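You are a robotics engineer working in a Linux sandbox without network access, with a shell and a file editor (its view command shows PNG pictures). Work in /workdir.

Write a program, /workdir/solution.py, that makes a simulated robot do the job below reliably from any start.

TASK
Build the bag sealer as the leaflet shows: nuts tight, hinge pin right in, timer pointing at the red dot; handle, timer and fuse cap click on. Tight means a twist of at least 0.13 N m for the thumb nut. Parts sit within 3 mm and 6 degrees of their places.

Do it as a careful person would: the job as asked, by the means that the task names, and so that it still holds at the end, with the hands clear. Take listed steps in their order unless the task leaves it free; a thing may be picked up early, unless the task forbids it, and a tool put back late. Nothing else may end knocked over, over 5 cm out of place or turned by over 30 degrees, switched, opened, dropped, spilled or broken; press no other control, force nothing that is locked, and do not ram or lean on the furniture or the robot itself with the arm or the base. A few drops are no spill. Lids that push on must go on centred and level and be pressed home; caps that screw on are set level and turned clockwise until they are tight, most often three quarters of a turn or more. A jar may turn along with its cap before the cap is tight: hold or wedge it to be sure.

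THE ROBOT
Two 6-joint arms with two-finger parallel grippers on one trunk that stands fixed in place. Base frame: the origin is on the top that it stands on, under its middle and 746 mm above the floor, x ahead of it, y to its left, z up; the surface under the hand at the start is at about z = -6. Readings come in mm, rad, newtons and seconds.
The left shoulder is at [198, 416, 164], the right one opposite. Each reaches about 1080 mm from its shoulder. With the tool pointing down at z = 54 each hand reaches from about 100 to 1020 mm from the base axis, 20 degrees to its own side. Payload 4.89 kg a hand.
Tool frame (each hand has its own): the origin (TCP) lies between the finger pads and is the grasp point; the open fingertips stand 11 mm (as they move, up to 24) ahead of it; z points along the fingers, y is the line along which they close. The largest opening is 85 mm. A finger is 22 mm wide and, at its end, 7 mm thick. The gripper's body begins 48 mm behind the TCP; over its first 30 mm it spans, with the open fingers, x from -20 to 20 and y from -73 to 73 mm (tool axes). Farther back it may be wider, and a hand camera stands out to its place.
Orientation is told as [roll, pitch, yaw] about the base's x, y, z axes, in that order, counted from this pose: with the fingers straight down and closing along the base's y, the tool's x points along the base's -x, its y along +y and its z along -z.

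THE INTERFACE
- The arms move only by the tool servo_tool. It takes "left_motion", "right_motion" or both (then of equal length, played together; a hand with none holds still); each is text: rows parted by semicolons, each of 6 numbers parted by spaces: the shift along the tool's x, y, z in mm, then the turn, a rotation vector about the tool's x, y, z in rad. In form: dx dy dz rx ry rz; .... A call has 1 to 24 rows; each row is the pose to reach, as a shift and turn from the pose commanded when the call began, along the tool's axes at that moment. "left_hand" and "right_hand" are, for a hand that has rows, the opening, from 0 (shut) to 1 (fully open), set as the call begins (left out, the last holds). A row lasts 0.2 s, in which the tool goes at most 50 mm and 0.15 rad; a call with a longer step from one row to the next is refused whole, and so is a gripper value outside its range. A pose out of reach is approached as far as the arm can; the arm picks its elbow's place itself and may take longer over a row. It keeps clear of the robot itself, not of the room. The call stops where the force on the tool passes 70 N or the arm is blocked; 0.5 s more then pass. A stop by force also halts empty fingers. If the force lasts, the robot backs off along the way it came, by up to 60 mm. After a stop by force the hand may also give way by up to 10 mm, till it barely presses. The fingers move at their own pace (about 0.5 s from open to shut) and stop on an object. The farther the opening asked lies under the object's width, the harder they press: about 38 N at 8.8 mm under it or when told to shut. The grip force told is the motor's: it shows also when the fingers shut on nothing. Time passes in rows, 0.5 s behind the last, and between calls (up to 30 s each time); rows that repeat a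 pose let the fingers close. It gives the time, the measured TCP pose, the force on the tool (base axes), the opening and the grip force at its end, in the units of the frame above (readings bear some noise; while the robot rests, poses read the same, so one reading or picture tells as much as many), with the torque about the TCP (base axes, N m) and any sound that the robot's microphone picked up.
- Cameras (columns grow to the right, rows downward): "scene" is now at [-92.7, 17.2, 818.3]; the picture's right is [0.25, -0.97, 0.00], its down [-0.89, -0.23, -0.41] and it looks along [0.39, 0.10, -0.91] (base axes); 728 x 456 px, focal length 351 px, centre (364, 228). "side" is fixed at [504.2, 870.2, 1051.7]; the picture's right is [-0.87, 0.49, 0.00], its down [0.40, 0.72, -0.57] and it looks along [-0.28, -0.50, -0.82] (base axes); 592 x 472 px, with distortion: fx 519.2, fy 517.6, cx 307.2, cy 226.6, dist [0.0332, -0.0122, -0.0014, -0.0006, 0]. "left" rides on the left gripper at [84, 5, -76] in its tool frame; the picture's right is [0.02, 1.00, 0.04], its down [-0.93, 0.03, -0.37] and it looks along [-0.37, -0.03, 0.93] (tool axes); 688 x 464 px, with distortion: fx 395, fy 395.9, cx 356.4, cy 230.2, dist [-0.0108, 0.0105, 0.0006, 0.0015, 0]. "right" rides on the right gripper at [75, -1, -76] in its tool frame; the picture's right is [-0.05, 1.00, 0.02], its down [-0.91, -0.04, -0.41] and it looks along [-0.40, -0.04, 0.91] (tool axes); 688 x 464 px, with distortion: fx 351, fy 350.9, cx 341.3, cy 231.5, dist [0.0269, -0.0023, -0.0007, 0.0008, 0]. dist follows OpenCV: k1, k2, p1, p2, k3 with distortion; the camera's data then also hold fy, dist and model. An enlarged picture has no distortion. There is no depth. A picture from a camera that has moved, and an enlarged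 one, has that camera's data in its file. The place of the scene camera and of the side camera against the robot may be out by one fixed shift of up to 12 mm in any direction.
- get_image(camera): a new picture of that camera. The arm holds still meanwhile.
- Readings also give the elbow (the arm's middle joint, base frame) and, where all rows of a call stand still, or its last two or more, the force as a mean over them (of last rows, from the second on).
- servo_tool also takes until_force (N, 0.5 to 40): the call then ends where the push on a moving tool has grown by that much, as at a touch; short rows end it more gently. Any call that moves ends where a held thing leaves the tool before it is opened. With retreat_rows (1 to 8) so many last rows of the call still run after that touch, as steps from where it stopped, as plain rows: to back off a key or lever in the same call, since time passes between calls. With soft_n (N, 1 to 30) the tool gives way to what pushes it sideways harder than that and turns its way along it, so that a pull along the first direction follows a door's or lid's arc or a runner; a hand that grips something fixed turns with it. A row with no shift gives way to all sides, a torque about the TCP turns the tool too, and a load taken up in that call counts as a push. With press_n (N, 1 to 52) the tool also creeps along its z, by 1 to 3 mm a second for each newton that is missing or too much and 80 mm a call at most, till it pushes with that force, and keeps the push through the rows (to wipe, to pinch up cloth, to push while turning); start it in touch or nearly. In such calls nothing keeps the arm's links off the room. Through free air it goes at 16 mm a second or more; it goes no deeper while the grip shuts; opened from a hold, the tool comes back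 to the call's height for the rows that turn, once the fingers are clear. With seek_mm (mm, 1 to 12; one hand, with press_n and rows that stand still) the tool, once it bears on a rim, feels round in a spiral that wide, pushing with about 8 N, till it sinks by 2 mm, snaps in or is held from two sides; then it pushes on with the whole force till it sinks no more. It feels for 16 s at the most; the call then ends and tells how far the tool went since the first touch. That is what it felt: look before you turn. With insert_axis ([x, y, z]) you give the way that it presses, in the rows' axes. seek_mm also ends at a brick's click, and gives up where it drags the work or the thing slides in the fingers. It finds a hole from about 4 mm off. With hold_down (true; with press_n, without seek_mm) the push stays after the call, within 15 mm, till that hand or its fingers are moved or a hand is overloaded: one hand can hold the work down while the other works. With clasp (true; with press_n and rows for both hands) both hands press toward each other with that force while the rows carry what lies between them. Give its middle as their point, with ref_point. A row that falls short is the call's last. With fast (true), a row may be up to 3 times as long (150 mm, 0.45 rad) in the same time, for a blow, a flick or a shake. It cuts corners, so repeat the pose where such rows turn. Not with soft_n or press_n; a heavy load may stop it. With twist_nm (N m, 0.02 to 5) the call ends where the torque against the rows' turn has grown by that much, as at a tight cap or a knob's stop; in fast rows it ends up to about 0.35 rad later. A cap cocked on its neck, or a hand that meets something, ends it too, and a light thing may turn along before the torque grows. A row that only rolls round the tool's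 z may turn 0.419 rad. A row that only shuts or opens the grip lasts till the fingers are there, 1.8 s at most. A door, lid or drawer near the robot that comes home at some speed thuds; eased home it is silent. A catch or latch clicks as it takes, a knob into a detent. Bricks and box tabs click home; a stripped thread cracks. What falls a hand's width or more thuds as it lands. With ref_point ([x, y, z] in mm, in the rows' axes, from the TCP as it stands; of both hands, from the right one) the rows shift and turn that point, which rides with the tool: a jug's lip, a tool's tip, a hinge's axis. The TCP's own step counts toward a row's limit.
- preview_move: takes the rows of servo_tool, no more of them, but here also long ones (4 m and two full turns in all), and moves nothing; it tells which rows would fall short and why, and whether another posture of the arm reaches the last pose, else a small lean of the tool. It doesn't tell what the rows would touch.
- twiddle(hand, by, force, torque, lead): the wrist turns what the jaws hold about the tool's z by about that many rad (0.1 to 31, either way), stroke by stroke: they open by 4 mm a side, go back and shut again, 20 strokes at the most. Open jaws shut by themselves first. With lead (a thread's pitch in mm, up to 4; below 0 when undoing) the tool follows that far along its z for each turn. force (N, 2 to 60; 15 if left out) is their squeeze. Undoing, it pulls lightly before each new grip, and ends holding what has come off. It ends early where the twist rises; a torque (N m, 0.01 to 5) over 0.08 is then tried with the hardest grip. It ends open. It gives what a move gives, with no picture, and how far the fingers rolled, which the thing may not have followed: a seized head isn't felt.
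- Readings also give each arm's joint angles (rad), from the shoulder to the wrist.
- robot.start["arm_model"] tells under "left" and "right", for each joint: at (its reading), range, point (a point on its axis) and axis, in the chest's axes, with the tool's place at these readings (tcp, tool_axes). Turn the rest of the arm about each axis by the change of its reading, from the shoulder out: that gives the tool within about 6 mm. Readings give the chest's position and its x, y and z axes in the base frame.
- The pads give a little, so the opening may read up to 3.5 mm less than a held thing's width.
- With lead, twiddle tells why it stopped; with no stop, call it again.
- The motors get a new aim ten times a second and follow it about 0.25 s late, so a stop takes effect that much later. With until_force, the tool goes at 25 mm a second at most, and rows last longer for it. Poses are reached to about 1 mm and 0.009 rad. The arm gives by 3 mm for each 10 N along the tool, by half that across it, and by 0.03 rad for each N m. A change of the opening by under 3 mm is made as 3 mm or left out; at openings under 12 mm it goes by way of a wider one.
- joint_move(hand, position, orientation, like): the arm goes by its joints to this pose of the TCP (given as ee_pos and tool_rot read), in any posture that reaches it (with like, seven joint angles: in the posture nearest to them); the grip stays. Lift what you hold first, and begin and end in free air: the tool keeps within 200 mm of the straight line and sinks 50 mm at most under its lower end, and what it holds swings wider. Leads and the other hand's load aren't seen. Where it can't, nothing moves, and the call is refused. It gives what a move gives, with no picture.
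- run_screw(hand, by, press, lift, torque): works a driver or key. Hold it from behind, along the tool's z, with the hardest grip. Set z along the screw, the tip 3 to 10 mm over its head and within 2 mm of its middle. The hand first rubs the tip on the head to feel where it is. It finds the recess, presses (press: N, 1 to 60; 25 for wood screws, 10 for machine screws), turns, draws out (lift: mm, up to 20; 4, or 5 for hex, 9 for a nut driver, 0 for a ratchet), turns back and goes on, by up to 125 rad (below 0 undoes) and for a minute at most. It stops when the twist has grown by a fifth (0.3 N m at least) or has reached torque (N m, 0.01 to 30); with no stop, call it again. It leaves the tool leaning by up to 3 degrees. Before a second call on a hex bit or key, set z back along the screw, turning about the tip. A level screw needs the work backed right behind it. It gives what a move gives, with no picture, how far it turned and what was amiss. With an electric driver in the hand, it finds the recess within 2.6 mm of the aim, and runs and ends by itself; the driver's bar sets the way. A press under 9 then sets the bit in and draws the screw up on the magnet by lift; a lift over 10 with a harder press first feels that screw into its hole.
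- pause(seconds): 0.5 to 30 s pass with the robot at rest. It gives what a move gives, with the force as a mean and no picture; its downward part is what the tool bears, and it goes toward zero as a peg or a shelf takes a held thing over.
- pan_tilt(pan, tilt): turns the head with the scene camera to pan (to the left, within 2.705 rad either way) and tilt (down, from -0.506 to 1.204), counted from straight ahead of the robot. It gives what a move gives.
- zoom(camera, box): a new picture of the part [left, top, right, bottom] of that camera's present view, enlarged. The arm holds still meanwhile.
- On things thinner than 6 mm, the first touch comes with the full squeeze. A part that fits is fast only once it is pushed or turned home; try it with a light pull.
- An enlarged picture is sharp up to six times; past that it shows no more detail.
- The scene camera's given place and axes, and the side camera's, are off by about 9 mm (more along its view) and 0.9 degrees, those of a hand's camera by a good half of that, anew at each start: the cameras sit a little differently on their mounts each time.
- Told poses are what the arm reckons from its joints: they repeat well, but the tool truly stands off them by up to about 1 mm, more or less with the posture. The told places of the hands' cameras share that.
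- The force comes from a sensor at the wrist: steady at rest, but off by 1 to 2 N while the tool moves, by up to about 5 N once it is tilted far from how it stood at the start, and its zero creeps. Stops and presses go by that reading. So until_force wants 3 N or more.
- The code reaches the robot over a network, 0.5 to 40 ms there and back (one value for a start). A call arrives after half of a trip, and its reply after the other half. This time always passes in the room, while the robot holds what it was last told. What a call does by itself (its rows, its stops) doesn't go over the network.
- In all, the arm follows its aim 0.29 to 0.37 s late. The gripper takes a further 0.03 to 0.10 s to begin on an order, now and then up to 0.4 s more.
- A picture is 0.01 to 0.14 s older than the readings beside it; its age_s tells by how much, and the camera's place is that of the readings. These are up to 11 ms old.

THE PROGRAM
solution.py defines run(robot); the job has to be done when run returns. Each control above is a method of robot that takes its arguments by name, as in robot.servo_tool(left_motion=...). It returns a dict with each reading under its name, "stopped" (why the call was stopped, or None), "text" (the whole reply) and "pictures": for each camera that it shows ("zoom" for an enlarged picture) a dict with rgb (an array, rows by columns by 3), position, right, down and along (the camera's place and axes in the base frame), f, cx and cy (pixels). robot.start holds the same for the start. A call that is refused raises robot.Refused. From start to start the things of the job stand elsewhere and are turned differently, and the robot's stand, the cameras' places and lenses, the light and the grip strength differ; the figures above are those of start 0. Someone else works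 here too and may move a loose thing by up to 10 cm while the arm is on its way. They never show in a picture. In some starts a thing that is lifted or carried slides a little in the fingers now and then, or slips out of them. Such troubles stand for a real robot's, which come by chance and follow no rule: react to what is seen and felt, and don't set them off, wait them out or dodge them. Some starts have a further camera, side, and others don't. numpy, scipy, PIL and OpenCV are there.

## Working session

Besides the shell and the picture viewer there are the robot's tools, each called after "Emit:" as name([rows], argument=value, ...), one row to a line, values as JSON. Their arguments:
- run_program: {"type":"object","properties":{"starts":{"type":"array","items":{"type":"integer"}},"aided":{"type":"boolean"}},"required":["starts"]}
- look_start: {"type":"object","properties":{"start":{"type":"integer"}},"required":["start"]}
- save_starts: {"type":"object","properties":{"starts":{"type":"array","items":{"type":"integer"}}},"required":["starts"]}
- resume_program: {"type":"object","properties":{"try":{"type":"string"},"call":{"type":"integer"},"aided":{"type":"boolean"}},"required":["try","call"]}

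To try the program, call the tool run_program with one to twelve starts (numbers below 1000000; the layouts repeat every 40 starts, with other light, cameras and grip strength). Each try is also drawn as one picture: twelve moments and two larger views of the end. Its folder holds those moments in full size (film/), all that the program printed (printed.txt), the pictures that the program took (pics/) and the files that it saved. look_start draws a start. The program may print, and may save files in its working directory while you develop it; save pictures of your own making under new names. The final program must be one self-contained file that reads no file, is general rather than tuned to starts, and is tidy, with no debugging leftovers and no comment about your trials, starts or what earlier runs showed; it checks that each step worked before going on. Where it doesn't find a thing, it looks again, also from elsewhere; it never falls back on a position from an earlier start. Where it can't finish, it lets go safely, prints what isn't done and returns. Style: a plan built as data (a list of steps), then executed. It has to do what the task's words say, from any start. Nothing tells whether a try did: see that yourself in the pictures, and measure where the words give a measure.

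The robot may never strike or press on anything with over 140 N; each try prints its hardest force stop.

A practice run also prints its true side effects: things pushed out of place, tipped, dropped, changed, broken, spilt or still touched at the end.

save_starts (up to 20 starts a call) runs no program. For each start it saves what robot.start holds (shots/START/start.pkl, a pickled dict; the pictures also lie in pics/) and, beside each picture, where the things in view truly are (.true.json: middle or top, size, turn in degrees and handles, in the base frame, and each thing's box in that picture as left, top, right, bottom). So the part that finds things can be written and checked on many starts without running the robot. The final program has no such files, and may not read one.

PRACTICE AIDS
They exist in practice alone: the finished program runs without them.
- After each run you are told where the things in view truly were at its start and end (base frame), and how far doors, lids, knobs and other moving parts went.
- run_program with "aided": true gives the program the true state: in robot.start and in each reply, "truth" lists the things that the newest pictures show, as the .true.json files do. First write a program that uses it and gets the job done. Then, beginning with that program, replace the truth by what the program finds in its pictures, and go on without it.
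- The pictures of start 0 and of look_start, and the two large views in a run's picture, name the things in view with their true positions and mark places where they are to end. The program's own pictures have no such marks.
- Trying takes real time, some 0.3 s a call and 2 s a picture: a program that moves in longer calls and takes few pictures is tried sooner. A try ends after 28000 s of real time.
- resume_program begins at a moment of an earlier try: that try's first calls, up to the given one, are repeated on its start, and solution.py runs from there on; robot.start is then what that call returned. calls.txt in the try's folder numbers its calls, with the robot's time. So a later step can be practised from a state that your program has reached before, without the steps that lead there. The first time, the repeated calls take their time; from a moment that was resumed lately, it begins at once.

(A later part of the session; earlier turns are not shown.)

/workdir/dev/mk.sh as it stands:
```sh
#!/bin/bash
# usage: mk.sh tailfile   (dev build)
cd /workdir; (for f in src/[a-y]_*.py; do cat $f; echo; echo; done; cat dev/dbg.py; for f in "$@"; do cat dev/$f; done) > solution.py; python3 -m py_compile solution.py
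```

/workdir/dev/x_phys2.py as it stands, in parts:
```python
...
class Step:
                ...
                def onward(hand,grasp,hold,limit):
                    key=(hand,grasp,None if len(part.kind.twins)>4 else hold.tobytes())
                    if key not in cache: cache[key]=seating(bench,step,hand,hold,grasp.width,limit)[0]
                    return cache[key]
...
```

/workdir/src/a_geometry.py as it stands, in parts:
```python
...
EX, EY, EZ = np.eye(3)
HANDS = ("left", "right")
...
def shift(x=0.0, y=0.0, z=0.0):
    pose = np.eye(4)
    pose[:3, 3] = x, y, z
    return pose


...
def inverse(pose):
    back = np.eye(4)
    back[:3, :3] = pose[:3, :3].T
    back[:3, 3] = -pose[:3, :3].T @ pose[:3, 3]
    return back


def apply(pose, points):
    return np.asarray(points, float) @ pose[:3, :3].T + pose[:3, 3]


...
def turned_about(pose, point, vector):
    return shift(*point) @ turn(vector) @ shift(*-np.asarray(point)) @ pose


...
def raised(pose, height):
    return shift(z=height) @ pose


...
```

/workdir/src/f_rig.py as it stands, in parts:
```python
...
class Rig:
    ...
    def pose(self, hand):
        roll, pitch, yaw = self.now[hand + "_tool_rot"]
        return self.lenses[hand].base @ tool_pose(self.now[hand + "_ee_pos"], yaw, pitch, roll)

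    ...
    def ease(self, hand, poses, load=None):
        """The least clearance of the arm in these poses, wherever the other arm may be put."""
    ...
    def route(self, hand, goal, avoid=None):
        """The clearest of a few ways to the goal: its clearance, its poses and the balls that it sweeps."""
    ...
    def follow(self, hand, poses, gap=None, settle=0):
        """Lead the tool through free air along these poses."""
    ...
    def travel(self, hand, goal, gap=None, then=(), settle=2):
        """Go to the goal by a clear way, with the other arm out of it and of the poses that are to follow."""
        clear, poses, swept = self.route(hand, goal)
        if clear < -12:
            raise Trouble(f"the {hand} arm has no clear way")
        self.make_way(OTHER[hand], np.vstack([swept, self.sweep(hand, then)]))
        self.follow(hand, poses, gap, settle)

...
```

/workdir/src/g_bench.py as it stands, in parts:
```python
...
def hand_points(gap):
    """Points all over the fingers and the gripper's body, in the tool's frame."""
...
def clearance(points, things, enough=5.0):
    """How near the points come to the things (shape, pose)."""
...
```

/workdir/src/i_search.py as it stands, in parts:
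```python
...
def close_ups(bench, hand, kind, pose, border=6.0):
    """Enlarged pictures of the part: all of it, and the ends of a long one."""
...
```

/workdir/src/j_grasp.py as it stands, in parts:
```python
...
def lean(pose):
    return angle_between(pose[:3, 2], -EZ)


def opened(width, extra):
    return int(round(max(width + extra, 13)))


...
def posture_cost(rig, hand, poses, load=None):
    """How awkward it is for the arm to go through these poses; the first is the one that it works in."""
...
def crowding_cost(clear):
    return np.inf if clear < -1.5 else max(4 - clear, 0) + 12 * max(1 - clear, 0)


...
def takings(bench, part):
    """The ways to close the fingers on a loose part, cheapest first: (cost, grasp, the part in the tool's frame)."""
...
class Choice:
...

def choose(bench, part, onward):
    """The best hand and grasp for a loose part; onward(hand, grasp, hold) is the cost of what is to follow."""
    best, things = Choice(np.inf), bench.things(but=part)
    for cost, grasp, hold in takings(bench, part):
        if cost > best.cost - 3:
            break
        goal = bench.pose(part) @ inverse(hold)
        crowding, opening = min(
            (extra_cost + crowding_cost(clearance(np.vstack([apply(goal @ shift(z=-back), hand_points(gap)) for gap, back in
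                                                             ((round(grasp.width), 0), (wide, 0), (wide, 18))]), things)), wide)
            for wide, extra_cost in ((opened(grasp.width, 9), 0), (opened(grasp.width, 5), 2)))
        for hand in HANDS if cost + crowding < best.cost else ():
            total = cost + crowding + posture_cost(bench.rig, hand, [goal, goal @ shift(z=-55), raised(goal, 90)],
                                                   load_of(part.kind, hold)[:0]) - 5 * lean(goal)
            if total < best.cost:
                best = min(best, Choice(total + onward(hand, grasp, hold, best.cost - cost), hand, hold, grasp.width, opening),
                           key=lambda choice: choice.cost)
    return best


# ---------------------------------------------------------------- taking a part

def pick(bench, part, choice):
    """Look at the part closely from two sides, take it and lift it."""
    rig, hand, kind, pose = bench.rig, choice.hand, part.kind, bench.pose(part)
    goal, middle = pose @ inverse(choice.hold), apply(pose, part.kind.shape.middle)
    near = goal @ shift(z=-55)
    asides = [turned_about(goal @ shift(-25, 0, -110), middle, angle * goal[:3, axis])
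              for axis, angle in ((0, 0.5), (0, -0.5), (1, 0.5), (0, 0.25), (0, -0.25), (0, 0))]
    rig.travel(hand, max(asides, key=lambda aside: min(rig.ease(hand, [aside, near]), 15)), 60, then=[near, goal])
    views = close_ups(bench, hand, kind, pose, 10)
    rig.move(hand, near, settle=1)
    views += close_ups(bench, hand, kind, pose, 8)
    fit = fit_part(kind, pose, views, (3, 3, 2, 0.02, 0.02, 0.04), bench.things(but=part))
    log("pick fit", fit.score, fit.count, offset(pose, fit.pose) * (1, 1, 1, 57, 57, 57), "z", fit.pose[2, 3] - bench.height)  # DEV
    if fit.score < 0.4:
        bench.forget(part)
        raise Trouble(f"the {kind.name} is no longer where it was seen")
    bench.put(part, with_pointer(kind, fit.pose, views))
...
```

```bash
cd /workdir; python3 - <<'EOF'
p='src/j_grasp.py'; s=open(p).read()
old=s[s.index("def choose("):s.index("# ---------------------------------------------------------------- taking a part")]
new='''def finger_room(goal, width, things):
    """The cost of getting the fingers round a part among these things, and the opening to come with."""
    options = []
    for opening, cost in ((opened(width, 9), 0), (opened(width, 5), 2)):
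        points = np.vstack([hand_points(round(width)), hand_points(opening), hand_points(opening) - 18 * EZ])
        options.append((cost + crowding_cost(clearance(apply(goal, points), things)), opening))
    return min(options)


def choose(bench, part, onward):
    """The best hand and grasp for a loose part; onward(hand, grasp, hold, limit) is the cost of what is to follow."""
    best, things = Choice(np.inf), bench.things(but=part)
    for (cost, grasp, hold), hand in itertools.product(takings(bench, part), HANDS):
        if cost > best.cost - 2:
            break
        goal = bench.pose(part) @ inverse(hold)
        cost += onward(hand, grasp, hold, best.cost - cost)
        if cost < best.cost - 0.5:
            cost += posture_cost(bench.rig, hand, [goal, goal @ shift(z=-55), raised(goal, 90)]) - 5 * lean(goal)
        if cost < best.cost - 0.5:
            crowding, opening = finger_room(goal, grasp.width, things)
            best = min(best, Choice(cost + crowding, hand, hold, grasp.width, opening), key=lambda choice: choice.cost)
    return best


'''
s=s.replace(old,new)
old=s[s.index("    asides = ["):s.index("    views = close_ups(bench, hand, kind, pose, 10)")]
new='''    asides = [turned_about(goal @ shift(-15, 0, -back), middle, angle * goal[:3, axis])
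              for axis, angle in ((0, 0.5), (0, -0.5), (1, 0.4), (1, -0.4), (0, 0.25), (0, -0.25)) for back in (100, 60)]
    aside = next((aside for aside in asides if rig.ease(hand, [aside, near]) > 10 and rig.route(hand, aside)[0] >= 0), near)
    rig.travel(hand, aside, 60, then=[near, goal])
'''
s=s.replace(old,new)
open(p,'w').write(s)
EOF
cd dev; python3 t21.py 20 24 3 4 7| grep -B1 -A1 -E "ROUTE|fuse "; ./mk.sh x_phys2.py
```

```text
bench 0.1842787265777588 {'insulating bar': 28, 'heating strip': 14, 'non-stick cover': 10, 'clamp strip': 20, 'pressure arm': 18, 'thumb nut': 318, 'ceramic fuse': 234, 'timer knob': 420, 'fuse cap': 456, 'hinge pin': 326, 'arm handle': 374}
20 insulating bar 3.0 left 22 (array([0., 0., 3.]), array([ 0.,  0., -1.])) 0.0 4.8 0.6 sim 32
--
20 thumb nut 3.9 left 25 (array([0. , 0. , 1.5]), array([ 0.,  0., -1.])) 0.4 0.0 0.6 sim 25
20 ceramic fuse 6.6 left 15 (array([ 0.,  0., 18.]), array([ 0.,  0., -1.])) 6.9 9.4 0.5 sim 23
20 timer knob 2.5 right 33 (array([0. , 0. , 1.5]), array([ 0.,  0., -1.])) 0.9 0.0 1.5 sim 37
20 fuse cap 2.0 right 28 (array([0. , 0. , 4.5]), array([ 0.,  0., -1.])) 0.2 -0.0 0.5 sim 24
20 pressure arm 2.1 left 27 (array([-2.8,  0. , 12. ]), array([ 0.,  0., -1.])) 0.0 -0.0 1.0 sim 37
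--
20 arm handle 3.6 left 43 (array([ 0. ,  0. , 10.5]), array([ 0.,  0., -1.])) 3.4 0.0 0.9 sim 23
bench 0.17253327369689941 {'insulating bar': 28, 'heating strip': 14, 'non-stick cover': 10, 'clamp strip': 20, 'pressure arm': 18, 'thumb nut': 320, 'ceramic fuse': 242, 'timer knob': 424, 'fuse cap': 462, 'hinge pin': 324, 'arm handle': 382}
24 insulating bar 3.3 left 22 (array([0., 0., 3.]), array([ 0.,  0., -1.])) 0.0 4.9 0.7 sim 31
--
24 thumb nut 10.4 right 25 (array([0. , 0. , 4.5]), array([-0.18,  0.18, -0.97])) 1.1 -0.0 0.6 sim 34
24 ceramic fuse 8.3 right 15 (array([ 0.,  0., 18.]), array([ 0.,  0., -1.])) 9.0 9.6 0.4 sim 23
24 timer knob 1.1 left 33 (array([0. , 0. , 1.5]), array([ 0.,  0., -1.])) 0.1 0.0 0.7 sim 34
24 fuse cap 1.9 left 28 (array([0., 0., 6.]), array([ 0.,  0., -1.])) 0.2 0.0 0.4 sim 22
24 pressure arm 0.8 left 28 (array([-2.82,  0.  , 12.  ]), array([ 0.,  0., -1.])) 0.0 0.0 0.7 sim 28
--
24 arm handle 2.0 left 43 (array([ 0. ,  0. , 10.5]), array([ 0.,  0., -1.])) 0.2 0.0 0.8 sim 28
bench 0.18732810020446777 {'insulating bar': 28, 'heating strip': 14, 'non-stick cover': 10, 'clamp strip': 20, 'pressure arm': 18, 'thumb nut': 322, 'ceramic fuse': 242, 'timer knob': 426, 'fuse cap': 468, 'hinge pin': 332, 'arm handle': 378}
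3 insulating bar 3.0 left 22 (array([0., 0., 3.]), array([ 0.,  0., -1.])) 0.0 5.0 0.6 sim 28
--
3 thumb nut 4.1 left 26 (array([0. , 0. , 1.5]), array([ 0.,  0., -1.])) 0.4 0.0 0.6 sim 34
3 ceramic fuse 5.9 right 15 (array([ 0.,  0., 18.]), array([ 0.,  0., -1.])) 4.9 10.0 0.6 sim 42
3 timer knob 1.7 left 34 (array([0. , 0. , 1.5]), array([ 0.,  0., -1.])) 0.1 0.0 0.5 sim 35
3 fuse cap 1.4 left 29 (array([0., 0., 6.]), array([ 0.,  0., -1.])) 0.2 -0.0 0.4 sim 26
3 pressure arm 3.0 right 28 (array([-2.86,  0.  , 12.  ]), array([ 0.,  0., -1.])) 0.0 0.0 0.9 sim 36
--
3 arm handle 2.1 left 43 (array([ 0. ,  0. , 10.5]), array([ 0.,  0., -1.])) 0.2 -0.0 0.4 sim 24
bench 0.16203069686889648 {'insulating bar': 28, 'heating strip': 14, 'non-stick cover': 10, 'clamp strip': 20, 'pressure arm': 18, 'thumb nut': 320, 'ceramic fuse': 242, 'timer knob': 420, 'fuse cap': 462, 'hinge pin': 324, 'arm handle': 380}
4 insulating bar 4.3 left 22 (array([0., 0., 3.]), array([ 0.,  0., -1.])) 0.0 4.9 0.8 sim 30
--
4 timer knob 1.0 right 33 (array([0. , 0. , 1.5]), array([ 0.,  0., -1.])) 0.2 -0.0 0.6 sim 37
4 fuse cap 0.9 right 28 (array([0. , 0. , 4.5]), array([ 0.,  0., -1.])) 0.2 0.0 0.5 sim 42
4 pressure arm 3.7 right 28 (array([-2.81,  0.  , 12.  ]), array([ 0.,  0., -1.])) 0.0 -0.0 0.7 sim 35
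--
4 arm handle 1.6 right 43 (array([ 0. ,  0. , 10.5]), array([ 0.,  0., -1.])) 0.2 -0.0 0.7 sim 30
bench 0.17061424255371094 {'insulating bar': 28, 'heating strip': 14, 'non-stick cover': 10, 'clamp strip': 20, 'pressure arm': 18, 'thumb nut': 320, 'ceramic fuse': 242, 'timer knob': 424, 'fuse cap': 462, 'hinge pin': 324, 'arm handle': 382}
7 insulating bar 3.2 left 22 (array([0., 0., 3.]), array([ 0.,  0., -1.])) 0.0 4.9 0.7 sim 30
--
7 thumb nut 2.6 right 25 (array([0. , 0. , 1.5]), array([ 0.,  0., -1.])) 0.1 0.0 0.5 sim 39
7 ceramic fuse 7.5 right 15 (array([ 0.,  0., 18.]), array([ 0.,  0., -1.])) 7.2 9.6 0.5 sim 35
7 timer knob 2.3 right 33 (array([0. , 0. , 1.5]), array([ 0.,  0., -1.])) 0.5 0.0 1.9 sim 39
7 fuse cap 4.6 right 28 (array([0., 0., 6.]), array([ 0.,  0., -1.])) 2.1 -0.0 0.5 sim 37
7 pressure arm 4.0 right 28 (array([-2.82,  0.  , 12.  ]), array([ 0.,  0., -1.])) 0.0 -0.0 0.6 sim 27
```

Emit:
run_program(starts=[3,7,24], aided=true)

```text
start 3: the program crashed; ended at 77 s after 59 calls; force stops 0; side effects: none; picture: runs/010_start3/film.png
truly, at the start (base frame, mm): sealer body middle [371.0, 7.0, 46.0], turned 127.0 degrees; insulating bar middle [318.0, -198.0, 19.0], turned 173.0 degrees; heating strip middle [400.0, 218.0, 16.0], turned 163.0 degrees; non-stick cover middle [309.0, -287.0, 16.0], turned -17.0 degrees; clamp strip middle [425.0, 297.0, 16.0], turned -16.0 degrees; clamp strip middle [414.0, 258.0, 16.0], turned 163.0 degrees; ceramic fuse middle [435.0, 327.0, 21.0], turned -20.0 degrees; pressure arm middle [356.0, -414.0, 27.0], turned -41.0 degrees; hinge pin middle [557.0, 294.0, 12.0], turned -107.0 degrees; thumb nut middle [246.0, 330.0, 3.0], turned 107.0 degrees; thumb nut middle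 [276.0, 448.0, 3.0], turned 6.0 degrees; thumb nut middle [379.0, 351.0, 12.0], turned 176.0 degrees; thumb nut middle [381.0, 417.0, 12.0], turned 155.0 degrees; fuse cap middle [566.0, 416.0, 9.0], turned 48.0 degrees; timer knob middle [543.0, 349.0, 14.0], turned 126.0 degrees; arm handle middle [555.0, 198.0, 21.0], turned 114.0 degrees
truly, at the end (base frame, mm): sealer body middle [371.0, 7.0, 46.0], turned 127.0 degrees; insulating bar middle [318.0, -198.0, 19.0], turned 173.0 degrees; heating strip middle [400.0, 218.0, 16.0], turned 163.0 degrees; non-stick cover middle [309.0, -287.0, 16.0], turned -17.0 degrees; clamp strip middle [425.0, 297.0, 16.0], turned -16.0 degrees; clamp strip middle [414.0, 258.0, 16.0], turned 163.0 degrees; ceramic fuse middle [435.0, 327.0, 21.0], turned -20.0 degrees; pressure arm middle [356.0, -414.0, 27.0], turned -41.0 degrees; hinge pin middle [557.0, 294.0, 12.0], turned -107.0 degrees; thumb nut middle [246.0, 330.0, 3.0], turned 107.0 degrees; thumb nut middle [276.0, 448.0, 3.0], turned 6.0 degrees; thumb nut middle [379.0, 351.0, 12.0], turned 176.0 degrees; thumb nut middle [381.0, 417.0, 12.0], turned 155.0 degrees; fuse cap middle [566.0, 416.0, 9.0], turned 48.0 degrees; timer knob middle [543.0, 349.0, 14.0], turned 126.0 degrees; arm handle middle [555.0, 198.0, 21.0], turned 114.0 degrees
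Traceback (most recent call last):
  File "solution.py", line 1609, in run
    try: go(rig,robot,G)
         ~~^^^^^^^^^^^^^
  File "solution.py", line 1624, in go
    h=look_down(bench,apply(rig.table,(x,y,0)))
  File "solution.py", line 1290, in look_down
    rig.travel(hand, pose, FULL_GAP, settle=1)
    ~~~~~~~~~~^^^^^^^^^^^^^^^^^^^^^^^^^^^^^^^^
  File "solution.py", line 889, in travel
    self.follow(hand, poses, gap, settle)
    ~~~~~~~~~~~^^^^^^^^^^^^^^^^^^^^^^^^^^
  File "solution.py", line 880, in follow
    raise Trouble(f"the {hand} arm fell short of its way")
<run_path>.Trouble: the left arm fell short of its way

start 7: the program crashed; ended at 125 s after 87 calls; force stops 0; side effects: seal bed is still touched; picture: runs/010_start7/film.png
truly, at the start (base frame, mm): sealer body middle [228.0, -40.0, 48.0], turned -66.0 degrees; insulating bar middle [360.0, -282.0, 21.0], turned 6.0 degrees; heating strip middle [275.0, 159.0, 18.0], turned -161.0 degrees; non-stick cover middle [343.0, -351.0, 18.0], turned -4.0 degrees; clamp strip middle [260.0, 244.0, 19.0], turned 21.0 degrees; clamp strip middle [264.0, 202.0, 19.0], turned 11.0 degrees; ceramic fuse middle [253.0, 301.0, 23.0], turned -126.0 degrees; pressure arm middle [333.0, -436.0, 33.0], turned -4.0 degrees; hinge pin middle [380.0, 295.0, 15.0], turned -80.0 degrees; thumb nut middle [116.0, 181.0, 5.0], turned 91.0 degrees; thumb nut middle [127.0, 303.0, 14.0], turned -31.0 degrees; thumb nut middle [175.0, 279.0, 14.0], turned -56.0 degrees; thumb nut middle [195.0, 314.0, 14.0], turned -69.0 degrees; fuse cap middle [163.0, 323.0, 20.0], turned 57.0 degrees; timer knob middle [349.0, 327.0, 17.0], turned -69.0 degrees; arm handle middle [392.0, 384.0, 23.0],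 turned 41.0 degrees
truly, at the end (base frame, mm): sealer body middle [228.0, -40.0, 48.0], turned -66.0 degrees; insulating bar middle [360.0, -282.0, 57.0], turned 6.0 degrees; heating strip middle [275.0, 159.0, 18.0], turned -161.0 degrees; non-stick cover middle [343.0, -351.0, 18.0], turned -4.0 degrees; clamp strip middle [260.0, 244.0, 19.0], turned 21.0 degrees; clamp strip middle [264.0, 202.0, 19.0], turned 11.0 degrees; ceramic fuse middle [253.0, 301.0, 23.0], turned -126.0 degrees; pressure arm middle [333.0, -436.0, 33.0], turned -4.0 degrees; hinge pin middle [380.0, 295.0, 15.0], turned -80.0 degrees; thumb nut middle [116.0, 181.0, 5.0], turned 91.0 degrees; thumb nut middle [127.0, 303.0, 14.0], turned -31.0 degrees; thumb nut middle [175.0, 279.0, 14.0], turned -56.0 degrees; thumb nut middle [195.0, 314.0, 14.0], turned -69.0 degrees; fuse cap middle [163.0, 323.0, 20.0], turned 57.0 degrees; timer knob middle [349.0, 327.0, 17.0], turned -69.0 degrees; arm handle middle [392.0, 384.0, 23.0], turned 41.0 degrees
Traceback (most recent call last):
  File "solution.py", line 1609, in run
    try: go(rig,robot,G)
         ~~^^^^^^^^^^^^^
  File "solution.py", line 1650, in go
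    h=c.hand; left=set_in(bench,part,step); n=step.name; axis=bench.seat(step)[:3,2]
                   ~~~~~~^^^^^^^^^^^^^^^^^
  File "solution.py", line 1528, in set_in
    raise Trouble(f"the {step.name} cannot be brought to its seat in this grip")
<run_path>.Trouble: the insulating bar cannot be brought to its seat in this grip

start 24: the program crashed; ended at 957 s after 536 calls; force stops 0; side effects: seal dial is still touched; picture: runs/010_start24/film.png
truly, at the start (base frame, mm): sealer body middle [356.0, 97.0, 44.0], turned -82.0 degrees; insulating bar middle [267.0, -186.0, 17.0], turned -10.0 degrees; heating strip middle [349.0, 279.0, 14.0], turned 168.0 degrees; non-stick cover middle [277.0, -246.0, 14.0], turned -6.0 degrees; clamp strip middle [355.0, 367.0, 14.0], turned 178.0 degrees; clamp strip middle [353.0, 327.0, 14.0], turned 178.0 degrees; ceramic fuse middle [341.0, 415.0, 19.0], turned 17.0 degrees; pressure arm middle [264.0, -330.0, 28.0], turned -6.0 degrees; hinge pin middle [479.0, 394.0, 10.0], turned -93.0 degrees; thumb nut middle [221.0, 399.0, 9.0], turned 122.0 degrees; thumb nut middle [248.0, 478.0, 9.0], turned -111.0 degrees; thumb nut middle [364.0, 443.0, 9.0], turned -104.0 degrees; thumb nut middle [294.0, 476.0, 9.0], turned -63.0 degrees; fuse cap middle [491.0, 328.0, 15.0], turned 21.0 degrees; timer knob middle [433.0, 425.0, 12.0], turned -155.0 degrees; arm handle middle [396.0, 514.0, 10.0], turned -15.0 degrees
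truly, at the end (base frame, mm): sealer body middle [358.0, 98.0, 44.0], turned -82.0 degrees; insulating bar middle [374.0, 124.0, 49.0], turned -82.0 degrees; heating strip middle [373.0, 124.0, 57.0], turned -82.0 degrees; non-stick cover middle [374.0, 124.0, 54.0], turned -82.0 degrees; clamp strip middle [350.0, 121.0, 54.0], turned -82.0 degrees; clamp strip middle [396.0, 127.0, 54.0], turned -82.0 degrees; ceramic fuse middle [301.0, 213.0, 75.0], turned 38.0 degrees; pressure arm middle [264.0, -330.0, 28.0], turned -6.0 degrees; hinge pin middle [479.0, 394.0, 10.0], turned -93.0 degrees; thumb nut middle [341.0, 186.0, 62.0], turned 28.0 degrees; thumb nut middle [406.0, 62.0, 66.0], turned 70.0 degrees; thumb nut middle [359.0, 56.0, 62.0], turned 40.0 degrees; thumb nut middle [388.0, 193.0, 66.0], turned -37.0 degrees; fuse cap middle [491.0, 328.0, 15.0], turned 21.0 degrees; timer knob middle [434.0, 425.0, 48.0], turned -155.0 degrees; arm handle middle [396.0, 514.0, 10.0], turned -15.0 degrees
Traceback (most recent call last):
  File "solution.py", line 1609, in run
    try: go(rig,robot,G)
         ~~^^^^^^^^^^^^^
  File "solution.py", line 1650, in go
    h=c.hand; left=set_in(bench,part,step); n=step.name; axis=bench.seat(step)[:3,2]
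                   ~~~~~~^^^^^^^^^^^^^^^^^
  File "solution.py", line 1528, in set_in
    raise Trouble(f"the {step.name} cannot be brought to its seat in this grip")
<run_path>.Trouble: the timer knob cannot be brought to its seat in this grip
```

```bash
cd /workdir; tail -4 runs/010_start3/log.txt | cut -c1-420; echo; grep -v "^   pic" runs/010_start7/log.txt | tail -14 | cut -c1-250; echo; grep -v "^   #\|^   pic" runs/010_start24/log.txt | cut -c1-200
```

```text
   #57 t=70.4 servo r n=6 p=[447.1,-458.0,297.3] r=[0.0,0.002,-0.258] F=[0.0,-0.3,-0.4] T=[0.03,0.01,0.0] gap=85.2/0.1 
   #58 t=75.8 servo hand=85.0 l n=24 p=[254.1,-300.6,247.4] r=[0.073,0.29,0.256] F=[0.4,0.2,-0.7] T=[-0.04,0.05,0.01] gap=85.2/0.1 
   #59 t=77.1 servo hand=85.0 l n=5 p=[201.0,-332.8,235.7] r=[0.032,0.331,0.021] F=[0.4,0.1,-0.6] T=[-0.02,0.04,-0.01] gap=85.2/0.2 left hand out of reach, approached as far as the arm can: row 3 (row 3: the arm would meet the other arm; short by 13.0 mm and 0.052 rad)
real time 75.372 cpu 5.719

pressure arm 0.759
hinge pin 0.769
======= insulating bar
choice 3.161 left 12.802 22 [0. 0. 3.] cpu 0.043
   #75 t=113.0 servo hand=60.0 l n=24 p=[161.6,-83.2,238.9] r=[-0.075,-0.239,-0.976] F=[-1.4,0.9,0.3] T=[-0.15,-0.18,0.02] gap=60.4/0.1 
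   #76 t=116.8 servo hand=60.0 l n=16 p=[368.5,-221.7,127.9] r=[-0.501,0.0,0.108] F=[-1.6,0.2,-0.3] T=[-0.08,-0.19,0.08] gap=60.4/0.1 
   #79 t=118.5 servo l n=5 p=[359.9,-281.8,97.8] r=[-0.002,0.002,0.108] F=[0.0,0.7,0.8] T=[-0.1,0.02,-0.01] gap=60.4/0.1 
pick fit 0.894 1042 [ 0.07 -0.69  0.42 -3.06 -0.36  0.35] z 15.934
   #83 t=119.5 servo hand=22.0 l n=1 p=[359.6,-280.1,54.0] r=[-0.051,-0.004,0.109] F=[-0.2,0.5,0.0] T=[-0.08,-0.03,0.01] gap=22.4/0.0 
   #84 t=120.6 servo l n=2 p=[359.6,-280.2,54.0] r=[-0.051,-0.004,0.109] F=[-0.2,0.6,0.1] T=[-0.08,-0.02,0.0] gap=22.4/0.1 
   #85 t=121.8 servo until_force=4.5 l n=3 p=[359.8,-280.8,42.7] r=[-0.051,-0.004,0.109] F=[0.0,0.7,0.4] T=[-0.1,0.02,0.01] gap=22.4/0.2 
   #86 t=123.3 servo hand=3.8 l n=3 p=[359.8,-280.7,42.7] r=[-0.051,-0.004,0.109] F=[-0.5,0.4,-0.2] T=[-0.06,-0.06,0.01] gap=13.1/34.1 
   #87 t=124.7 servo l n=4 p=[359.5,-280.7,79.1] r=[-0.051,-0.004,0.109] F=[-0.3,0.3,-1.2] T=[-0.06,-0.03,0.0] gap=13.1/33.7 
real time 125.071 cpu 8.196

find_body right 0.691 1312
station right 0.826 972
station right 0.837 1296
station right 0.918 545
station right 0.736 1135
station right 0.802 816
cal right [-2.6   1.29 11.77] 0.939 [355.88  97.74  -4.5 ] -1.432 [0.15 0.09 0.09 0.12 0.13]
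find_body left 0.593 1297
station left 0.914 569
station left 0.731 981
station left 0.777 893
station left 0.81 1213
station left 0.852 1035
cal left [-5.59 -1.    5.6 ] 0.94 [356.65  97.74  -4.16] -1.43 [0.07 0.19 0.18 0.1  0.16]
parts 15
pressure arm 0.657
hinge pin 0.618
======= insulating bar
choice 3.331 left 12.771 22 [0. 0. 3.] cpu 0.038
pick fit 0.764 897 [-1.64  0.55  0.77 -0.23 -0.03  0.2 ] z 16.669
  body left 0.84 584 [ 0.15  0.02 -0.15  0.    0.   -0.  ]
  body right 0.708 2632 [-0.66  0.2  -0.21 -0.1   0.11  0.03]
  hold 0.794 1184 [-0.6   1.05  0.99 -4.09  0.42 -0.41]
  body left 0.734 784 [ 0.52  0.34  0.78  0.    0.   -0.37]
  body right 0.794 2551 [-0.94 -0.31 -0.92 -0.11 -0.01  0.36]
  hold 0.874 1184 [-0.    0.1  -0.97 -0.01  0.21  0.05]
SET IN insulating bar short 4.959 left -0.485 [ 0.06 -0.32  5.19  0.06 -0.    4.71] [0.01 0.17 0.11]
  body left 0.842 1449 [-0.44 -0.21 -0.38  0.    0.    0.37]
  body right 0.803 2657 [-0.48 -0.01 -0.61 -0.09 -0.06  0.01]
INSPECT insulating bar 0.928 1290 [-0.01 -0.18 -0.17 -0.01  0.05 -0.16] [ 3.55 -0.    0.08]
======= heating strip
choice 13.294 right 5.259 13 [14.   0.  -1.7] cpu 0.209
pick fit 0.708 1149 [ 0.2   0.44 -0.83  2.43 -0.57 -0.18] z 15.107
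  body right 0.894 904 [-0.4   0.04 -0.5   0.    0.    0.02]
  body left 0.695 3068 [ 0.06 -0.18  0.52 -0.15 -0.07 -0.09]
  hold 0.759 1479 [ 0.16  0.04 -0.23  5.38  0.25  0.02]
  body right 0.818 800 [-0.12  0.1  -0.01  0.    0.   -0.  ]
  body left 0.707 3067 [ 0.12 -0.3   0.58 -0.17 -0.04 -0.07]
  hold 0.759 1508 [-0.22 -0.05  0.01  0.79 -0.03 -0.08]
SET IN heating strip short 3.109 left 0.065 [-0.32 -0.11  3.14 -0.32 -0.32  2.93] [-0.14  0.06 -0.06]
  body right 0.799 1138 [-0.03  0.17 -0.27  0.    0.    0.06]
  body left 0.656 2813 [ 0.22 -0.53  0.86 -0.23 -0.06 -0.22]
INSPECT heating strip 0.84 2153 [ 0.03 -0.06 -0.32  0.03 -0.34 -0.17] [ 2.21 -0.04 -0.08]
======= non-stick cover
choice 0.756 left 19.721 29 [0. 0. 2.] cpu 0.027
pick fit 0.816 2376 [-1.08 -0.52  0.36 -0.47  0.13 -0.  ] z 16.138
  body left 0.78 468 [ 0.61 -0.49  0.43  0.    0.   -0.07]
  body right 0.766 1914 [-0.35 -0.12 -0.46 -0.08 -0.14 -0.03]
  hold 0.745 3069 [-0.18  0.74  0.39 -0.36 -0.12 -0.12]
  body left 0.783 243 [-0.24 -0.06  0.07  0.    0.   -0.14]
  body right 0.595 2165 [ 0.1  -0.05 -0.59 -0.05 -0.22  0.1 ]
  hold 0.668 2999 [-0.28 -0.3  -0.21  0.46 -0.4   0.13]
SET IN non-stick cover short 0.0 left 1.164 [0.31 0.05 0.92 0.31 0.05 1.03] [-0.06 -0.04  0.  ]
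  body left 0.798 752 [0.12 0.28 0.16 0.   0.   0.15]
  body right 0.779 2422 [-0.04 -0.34 -0.62 -0.05 -0.18 -0.01]
INSPECT non-stick cover 0.834 3926 [ 0.25  0.04  0.71  0.25 -0.12  0.78] [ 0.28 -0.03 -0.07]
======= clamp strip
choice 4.664 right 12.959 22 [0. 0. 0.] cpu 0.09
pick fit 0.897 1069 [-0.75 -0.81  0.31 -1.7   0.12  0.39] z 15.891
  body right 0.871 483 [-0.48 -0.11 -0.04  0.    0.    0.02]
  body left 0.659 2219 [ 0.14 -0.25  0.3  -0.22 -0.05 -0.14]
  hold 0.865 1337 [-0.25  0.37 -0.02 -0.83 -0.11 -0.3 ]
  body right 0.879 454 [ 0.15  0.18 -0.18  0.    0.    0.04]
  body left 0.681 1746 [-0.   -0.34  0.61 -0.19 -0.06 -0.12]
  hold 0.936 1254 [-0.14 -0.37  0.48  0.39 -0.   -0.02]
SET IN clamp strip short 7.713 left 1.012 [0.2  0.26 8.27 0.2  0.25 8.18] [ 0.    0.04 -0.01]
  body right 0.852 519 [ 0.09  0.19  0.14  0.    0.   -0.04]
  body left 0.593 1928 [-0.1  -0.56  0.49 -0.22 -0.11 -0.17]
INSPECT clamp strip 0.924 2059 [-0.02  0.34  0.38 -0.02  0.54  0.44] [ 2.18 -0.02  0.08]
======= clamp strip
choice 4.655 right 12.959 22 [0. 0. 0.] cpu 0.084
pick fit 0.847 1077 [ 0.06 -0.11 -0.08  2.17 -0.12 -0.46] z 15.588
  body right 0.848 374 [-0.23 -0.42 -0.5   0.    0.   -0.13]
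  body left 0.694 2129 [ 0.94  0.    0.47 -0.   -0.21  0.17]
  hold 0.914 1482 [0.57 0.21 0.44 1.98 0.11 0.09]
  body right 0.855 374 [-0.03  0.17  0.03  0.    0.    0.02]
  body left 0.682 1729 [ 0.81 -0.12  0.39  0.02 -0.15  0.09]
  hold 0.903 1413 [-0.15  0.18 -0.05 -0.36  0.04 -0.06]
SET IN clamp strip short 7.846 left 0.279 [-0.05 -0.07  7.95 -0.05 -0.06  7.98] [-0.03 -0.01  0.  ]
  body right 0.812 448 [ 0.19 -0.04 -0.05  0.    0.    0.06]
  body left 0.671 1862 [ 0.83 -0.1   0.56 -0.01 -0.21  0.08]
INSPECT clamp strip 0.896 2066 [-0.29  0.28  0.45 -0.29 -0.21  0.53] [-0.5  -0.03 -0.2 ]
======= thumb nut
choice 4.575 right 16.434 25 [0.  0.  1.5] cpu 0.417
pick fit 0.766 237 [ 0.42 -0.36 -0.45  0.63 -0.12  0.02] z 7.916
  body right 0.778 291 [-0.02  0.15  0.64  0.    0.   -0.01]
  body left 0.655 1087 [ 0.53 -0.01 -0.25  0.05 -0.14  0.08]
  hold 0.761 260 [ 0.03  0.36 -0.98  0.03 -2.13 -0.03]
  body right 0.778 230 [ 0.24 -0.04 -0.14  0.    0.   -0.03]
  body left 0.642 920 [ 0.22 -0.04  0.07  0.08 -0.05  0.1 ]
  hold 0.743 278 [-0.02 -0.23 -0.    0.25  0.7  -0.28]
SET IN thumb nut short 0.996 left 4.395 [-0.09 -0.32  5.07] [-0.27 -0.24  0.26]
  body right 0.79 228 [-0.4  -0.07 -0.23  0.    0.    0.07]
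  body left 0.64 896 [ 0.22 -0.09  0.08  0.04  0.03  0.1 ]
  hold 0.723 278 [-0.05  0.1   0.38 -0.21 -2.63  0.53]
TW ft_joint angles: [-0.023, -0.122, 0.0, 1.916, 1.576, 1.363, -2.396]
left_elbow: [8.1, 412.0, 586.0]
right_ee_pos: [339.0, 184.9, 83.9]
right_tool_rot: [-0.024, -0.007, -1.707]
right_contact_force: [0.4, 0.7, -0.3]
right_mean force: [0.23, 0.52, -0.14]
right_ft_torque: [-0.11, 0.05, 0.02]
right_finger_gap: 25.6
right_grip_force: 0.1
right_joint angles: [0.93, 0.543, 0.0, 1.566, 2.089, 1.553, 2.637]
right_elbow: [186.0, -240.0, 528.1]
chest position: [0.2, -0.1, 164.0]
chest axes: [[1.0, 0.0, 0.0], [0.0, 1.0, 0.0], [0.0, 0.0, 1.0]]
head pan, tilt: [0.154, 1.112]
fingers rolled: 18.326
strokes: 7 [[-0.26 -0.16  2.9 ]]
TW  [[ 0.13 -0.39  0.5 ]]
TW  [[ 0.04 -1.05  0.71]]
  body right 0.746 249 [-0.18 -0.23  0.03  0.    0.    0.19]
  body left 0.663 1016 [ 0.28  0.06 -0.03  0.03 -0.15  0.11]
INSPECT thumb nut 0.801 472 [-0.01 -0.04  0.18] [ 2.15 -0.86  1.91]
======= thumb nut
choice 10.432 right 16.434 25 [0.  0.  4.5] cpu 1.183
pick fit 0.835 238 [-0.31 -1.39  0.61 -2.39 -1.1   0.04] z 8.682
  body right 0.611 593 [0.1  0.02 0.51 0.   0.   0.02]
  body left 0.635 1179 [ 0.09 -0.2  -0.22  0.08 -0.27 -0.05]
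  hold 0.789 348 [-0.91  0.36  0.19 -0.04 -3.66 -0.01]
  body right 0.627 492 [-0.14  0.03  0.08  0.    0.   -0.04]
  body left 0.646 1082 [-0.04 -0.14 -0.22  0.02 -0.07  0.03]
  hold 0.771 330 [ 0.41 -0.2  -0.09 -0.24 -0.54 -0.12]
SET IN thumb nut short 0.0 left 4.791 [ 0.03 -0.51  4.8 ] [0.07 0.15 0.2 ]
  body right 0.657 405 [-0.07 -0.02 -0.12  0.    0.    0.01]
  body left 0.609 1004 [ 0.   -0.28 -0.19  0.01 -0.05  0.01]
  hold 0.764 334 [-0.18  0.    0.06  0.31 -1.15 -0.22]
TW  [[ 0.99 -1.06 10.38]]
TW  [[ 0.99 -1.06 10.38]]
TW  [[ 0.99 -1.06 10.38]]
TW  [[ 0.99 -1.06 10.38]]
  body right 0.558 664 [2.25 0.08 0.26 0.   0.   0.53]
  body left 0.63 1209 [-0.9  -0.09 -0.51  0.09 -0.2  -0.06]
INSPECT thumb nut 0.79 476 [-0.13 -0.2   3.87] [ 1.52 -1.7   5.35]
======= thumb nut
choice 4.795 left 16.434 25 [0.  0.  1.5] cpu 0.415
pick fit 0.77 238 [ 1.08  0.31  0.42 -1.71 -0.29  0.01] z 7.774
  body left 0.641 242 [-1.19  0.05 -0.23  0.    0.    0.27]
  body right 0.653 881 [-0.35  0.2  -1.4   0.03 -0.01 -0.35]
  hold 0.793 308 [-1.05  0.22 -0.36 -0.41 -4.31  0.08]
  body left 0.78 142 [ 0.12 -0.   -0.42  0.    0.   -0.2 ]
  body right 0.628 771 [-0.58  0.19 -0.86  0.01  0.03 -0.11]
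  hold 0.797 304 [-0.08 -0.21  0.51 -0.02  0.21 -0.2 ]
SET IN thumb nut short 0.326 left 5.465 [-0.06  0.01  5.22] [-0.02  0.22  0.12]
  body left 0.824 140 [ 0.29  0.17 -0.03  0.    0.    0.1 ]
  body right 0.622 767 [-0.75  0.01 -0.86  0.02  0.02 -0.18]
  hold 0.803 302 [-0.54  0.25  0.09  0.23 -2.85  0.23]
TW  [[ 0.19 -0.97  3.27]]
TW  [[ 0.13 -2.11  1.67]]
TW  [[ 0.24 -0.82  0.2 ]]
  body left 0.467 594 [-0.66 -0.35 -0.12  0.    0.   -0.24]
  body right 0.668 886 [-0.62  0.39 -0.91 -0.03 -0.03 -0.18]
INSPECT thumb nut 0.775 446 [-0.3   0.06  0.28] [ 1.24 -2.32  1.94]
======= thumb nut
choice 10.541 right 16.434 25 [-0.   0.   4.5] cpu 1.357
pick fit 0.801 238 [-0.47  0.07  0.43 -0.5  -1.75  0.13] z 8.574
  body right 0.745 61 [ 0.33  0.3   0.02  0.    0.   -0.19]
  body left 0.66 940 [ 0.29 -0.17  0.34  0.05 -0.22  0.06]
  hold 0.831 251 [-0.68 -0.02  0.41 -0.98 -1.59  0.53]
  body right 0.775 111 [ 0.09 -0.19  0.24  0.    0.    0.24]
  body left 0.651 932 [ 0.13  0.04  0.13  0.04 -0.13 -0.25]
  hold 0.776 270 [-0.3  -0.1  -0.47 -0.3  -1.43  0.16]
SET IN thumb nut short 0.0 left 5.191 [-0.08 -0.27  4.85] [ 0.13 -0.04 -0.14]
  body right 0.779 101 [-0.14  0.5  -0.13  0.    0.   -0.11]
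  body left 0.644 808 [ 0.34 -0.26  0.36  0.08 -0.13 -0.15]
  hold 0.752 322 [-0.24  0.32  0.03  0.03 -1.41 -0.07]
TW  [[ 0.14 -1.08 10.62]]
TW  [[ 0.14 -1.08 10.72]]
TW  [[ 0.14 -1.08 10.72]]
TW  [[ 0.14 -1.08 10.72]]
  body right 0.643 115 [ 1.63  1.06  0.21  0.    0.   -0.82]
  body left 0.629 947 [ 0.45 -0.28 -0.04  0.04 -0.16 -0.08]
INSPECT thumb nut 0.778 474 [-0.06 -0.21  3.63] [ 1.8  -0.55  5.8 ]
======= ceramic fuse
choice 8.318 right 5.728 15 [ 0.  0. 18.] cpu 9.022
pick fit 0.785 217 [ 0.06 -0.45 -0.39  0.14 -0.07  0.  ] z 8.016
  body right 0.711 331 [-0.37 -0.03 -0.34  0.    0.   -0.04]
  body left 0.641 1060 [ 0.78  0.48  0.2   0.07 -0.16  0.03]
  hold 0.868 156 [-0.09  0.42  0.23  0.37 -0.51  0.01]
  body right 0.789 296 [0.42 0.04 0.26 0.   0.   0.03]
  body left 0.664 1118 [ 0.4   0.43 -0.03  0.12 -0.14  0.02]
  hold 0.838 168 [-0.01 -0.26 -0.36 -0.34  0.26 -0.01]
SET IN ceramic fuse short 9.784 left 13.71 [-0.52  0.24 23.5 ] [ 0.24 -0.02 -0.15]
  body right 0.771 320 [-0.28 -0.09  0.35  0.    0.   -0.05]
  body left 0.656 1125 [ 0.71  0.56 -0.28  0.12 -0.15  0.05]
INSPECT ceramic fuse 0.865 364 [-0.45  0.34 23.42] [ 0.   -0.33 -0.16]
PRESS 100.67 [0.7 0.6 0.8]
  body right 0.772 331 [ 0.11  0.16 -0.47  0.    0.    0.07]
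  body left 0.656 1135 [ 0.61  0.1   0.06  0.1  -0.14  0.01]
INSPECT ceramic fuse 0.87 352 [-0.78  0.38 20.64] [-0.34 -2.3  -0.18]
======= timer knob
choice 1.401 left 24.228 33 [0.  0.  1.5] cpu 0.106
pick fit 0.858 292 [ 1.15  0.7  -0.12 -0.08 -0.05  0.  ] z 8.066
real time 1492.152 cpu 55.248
```

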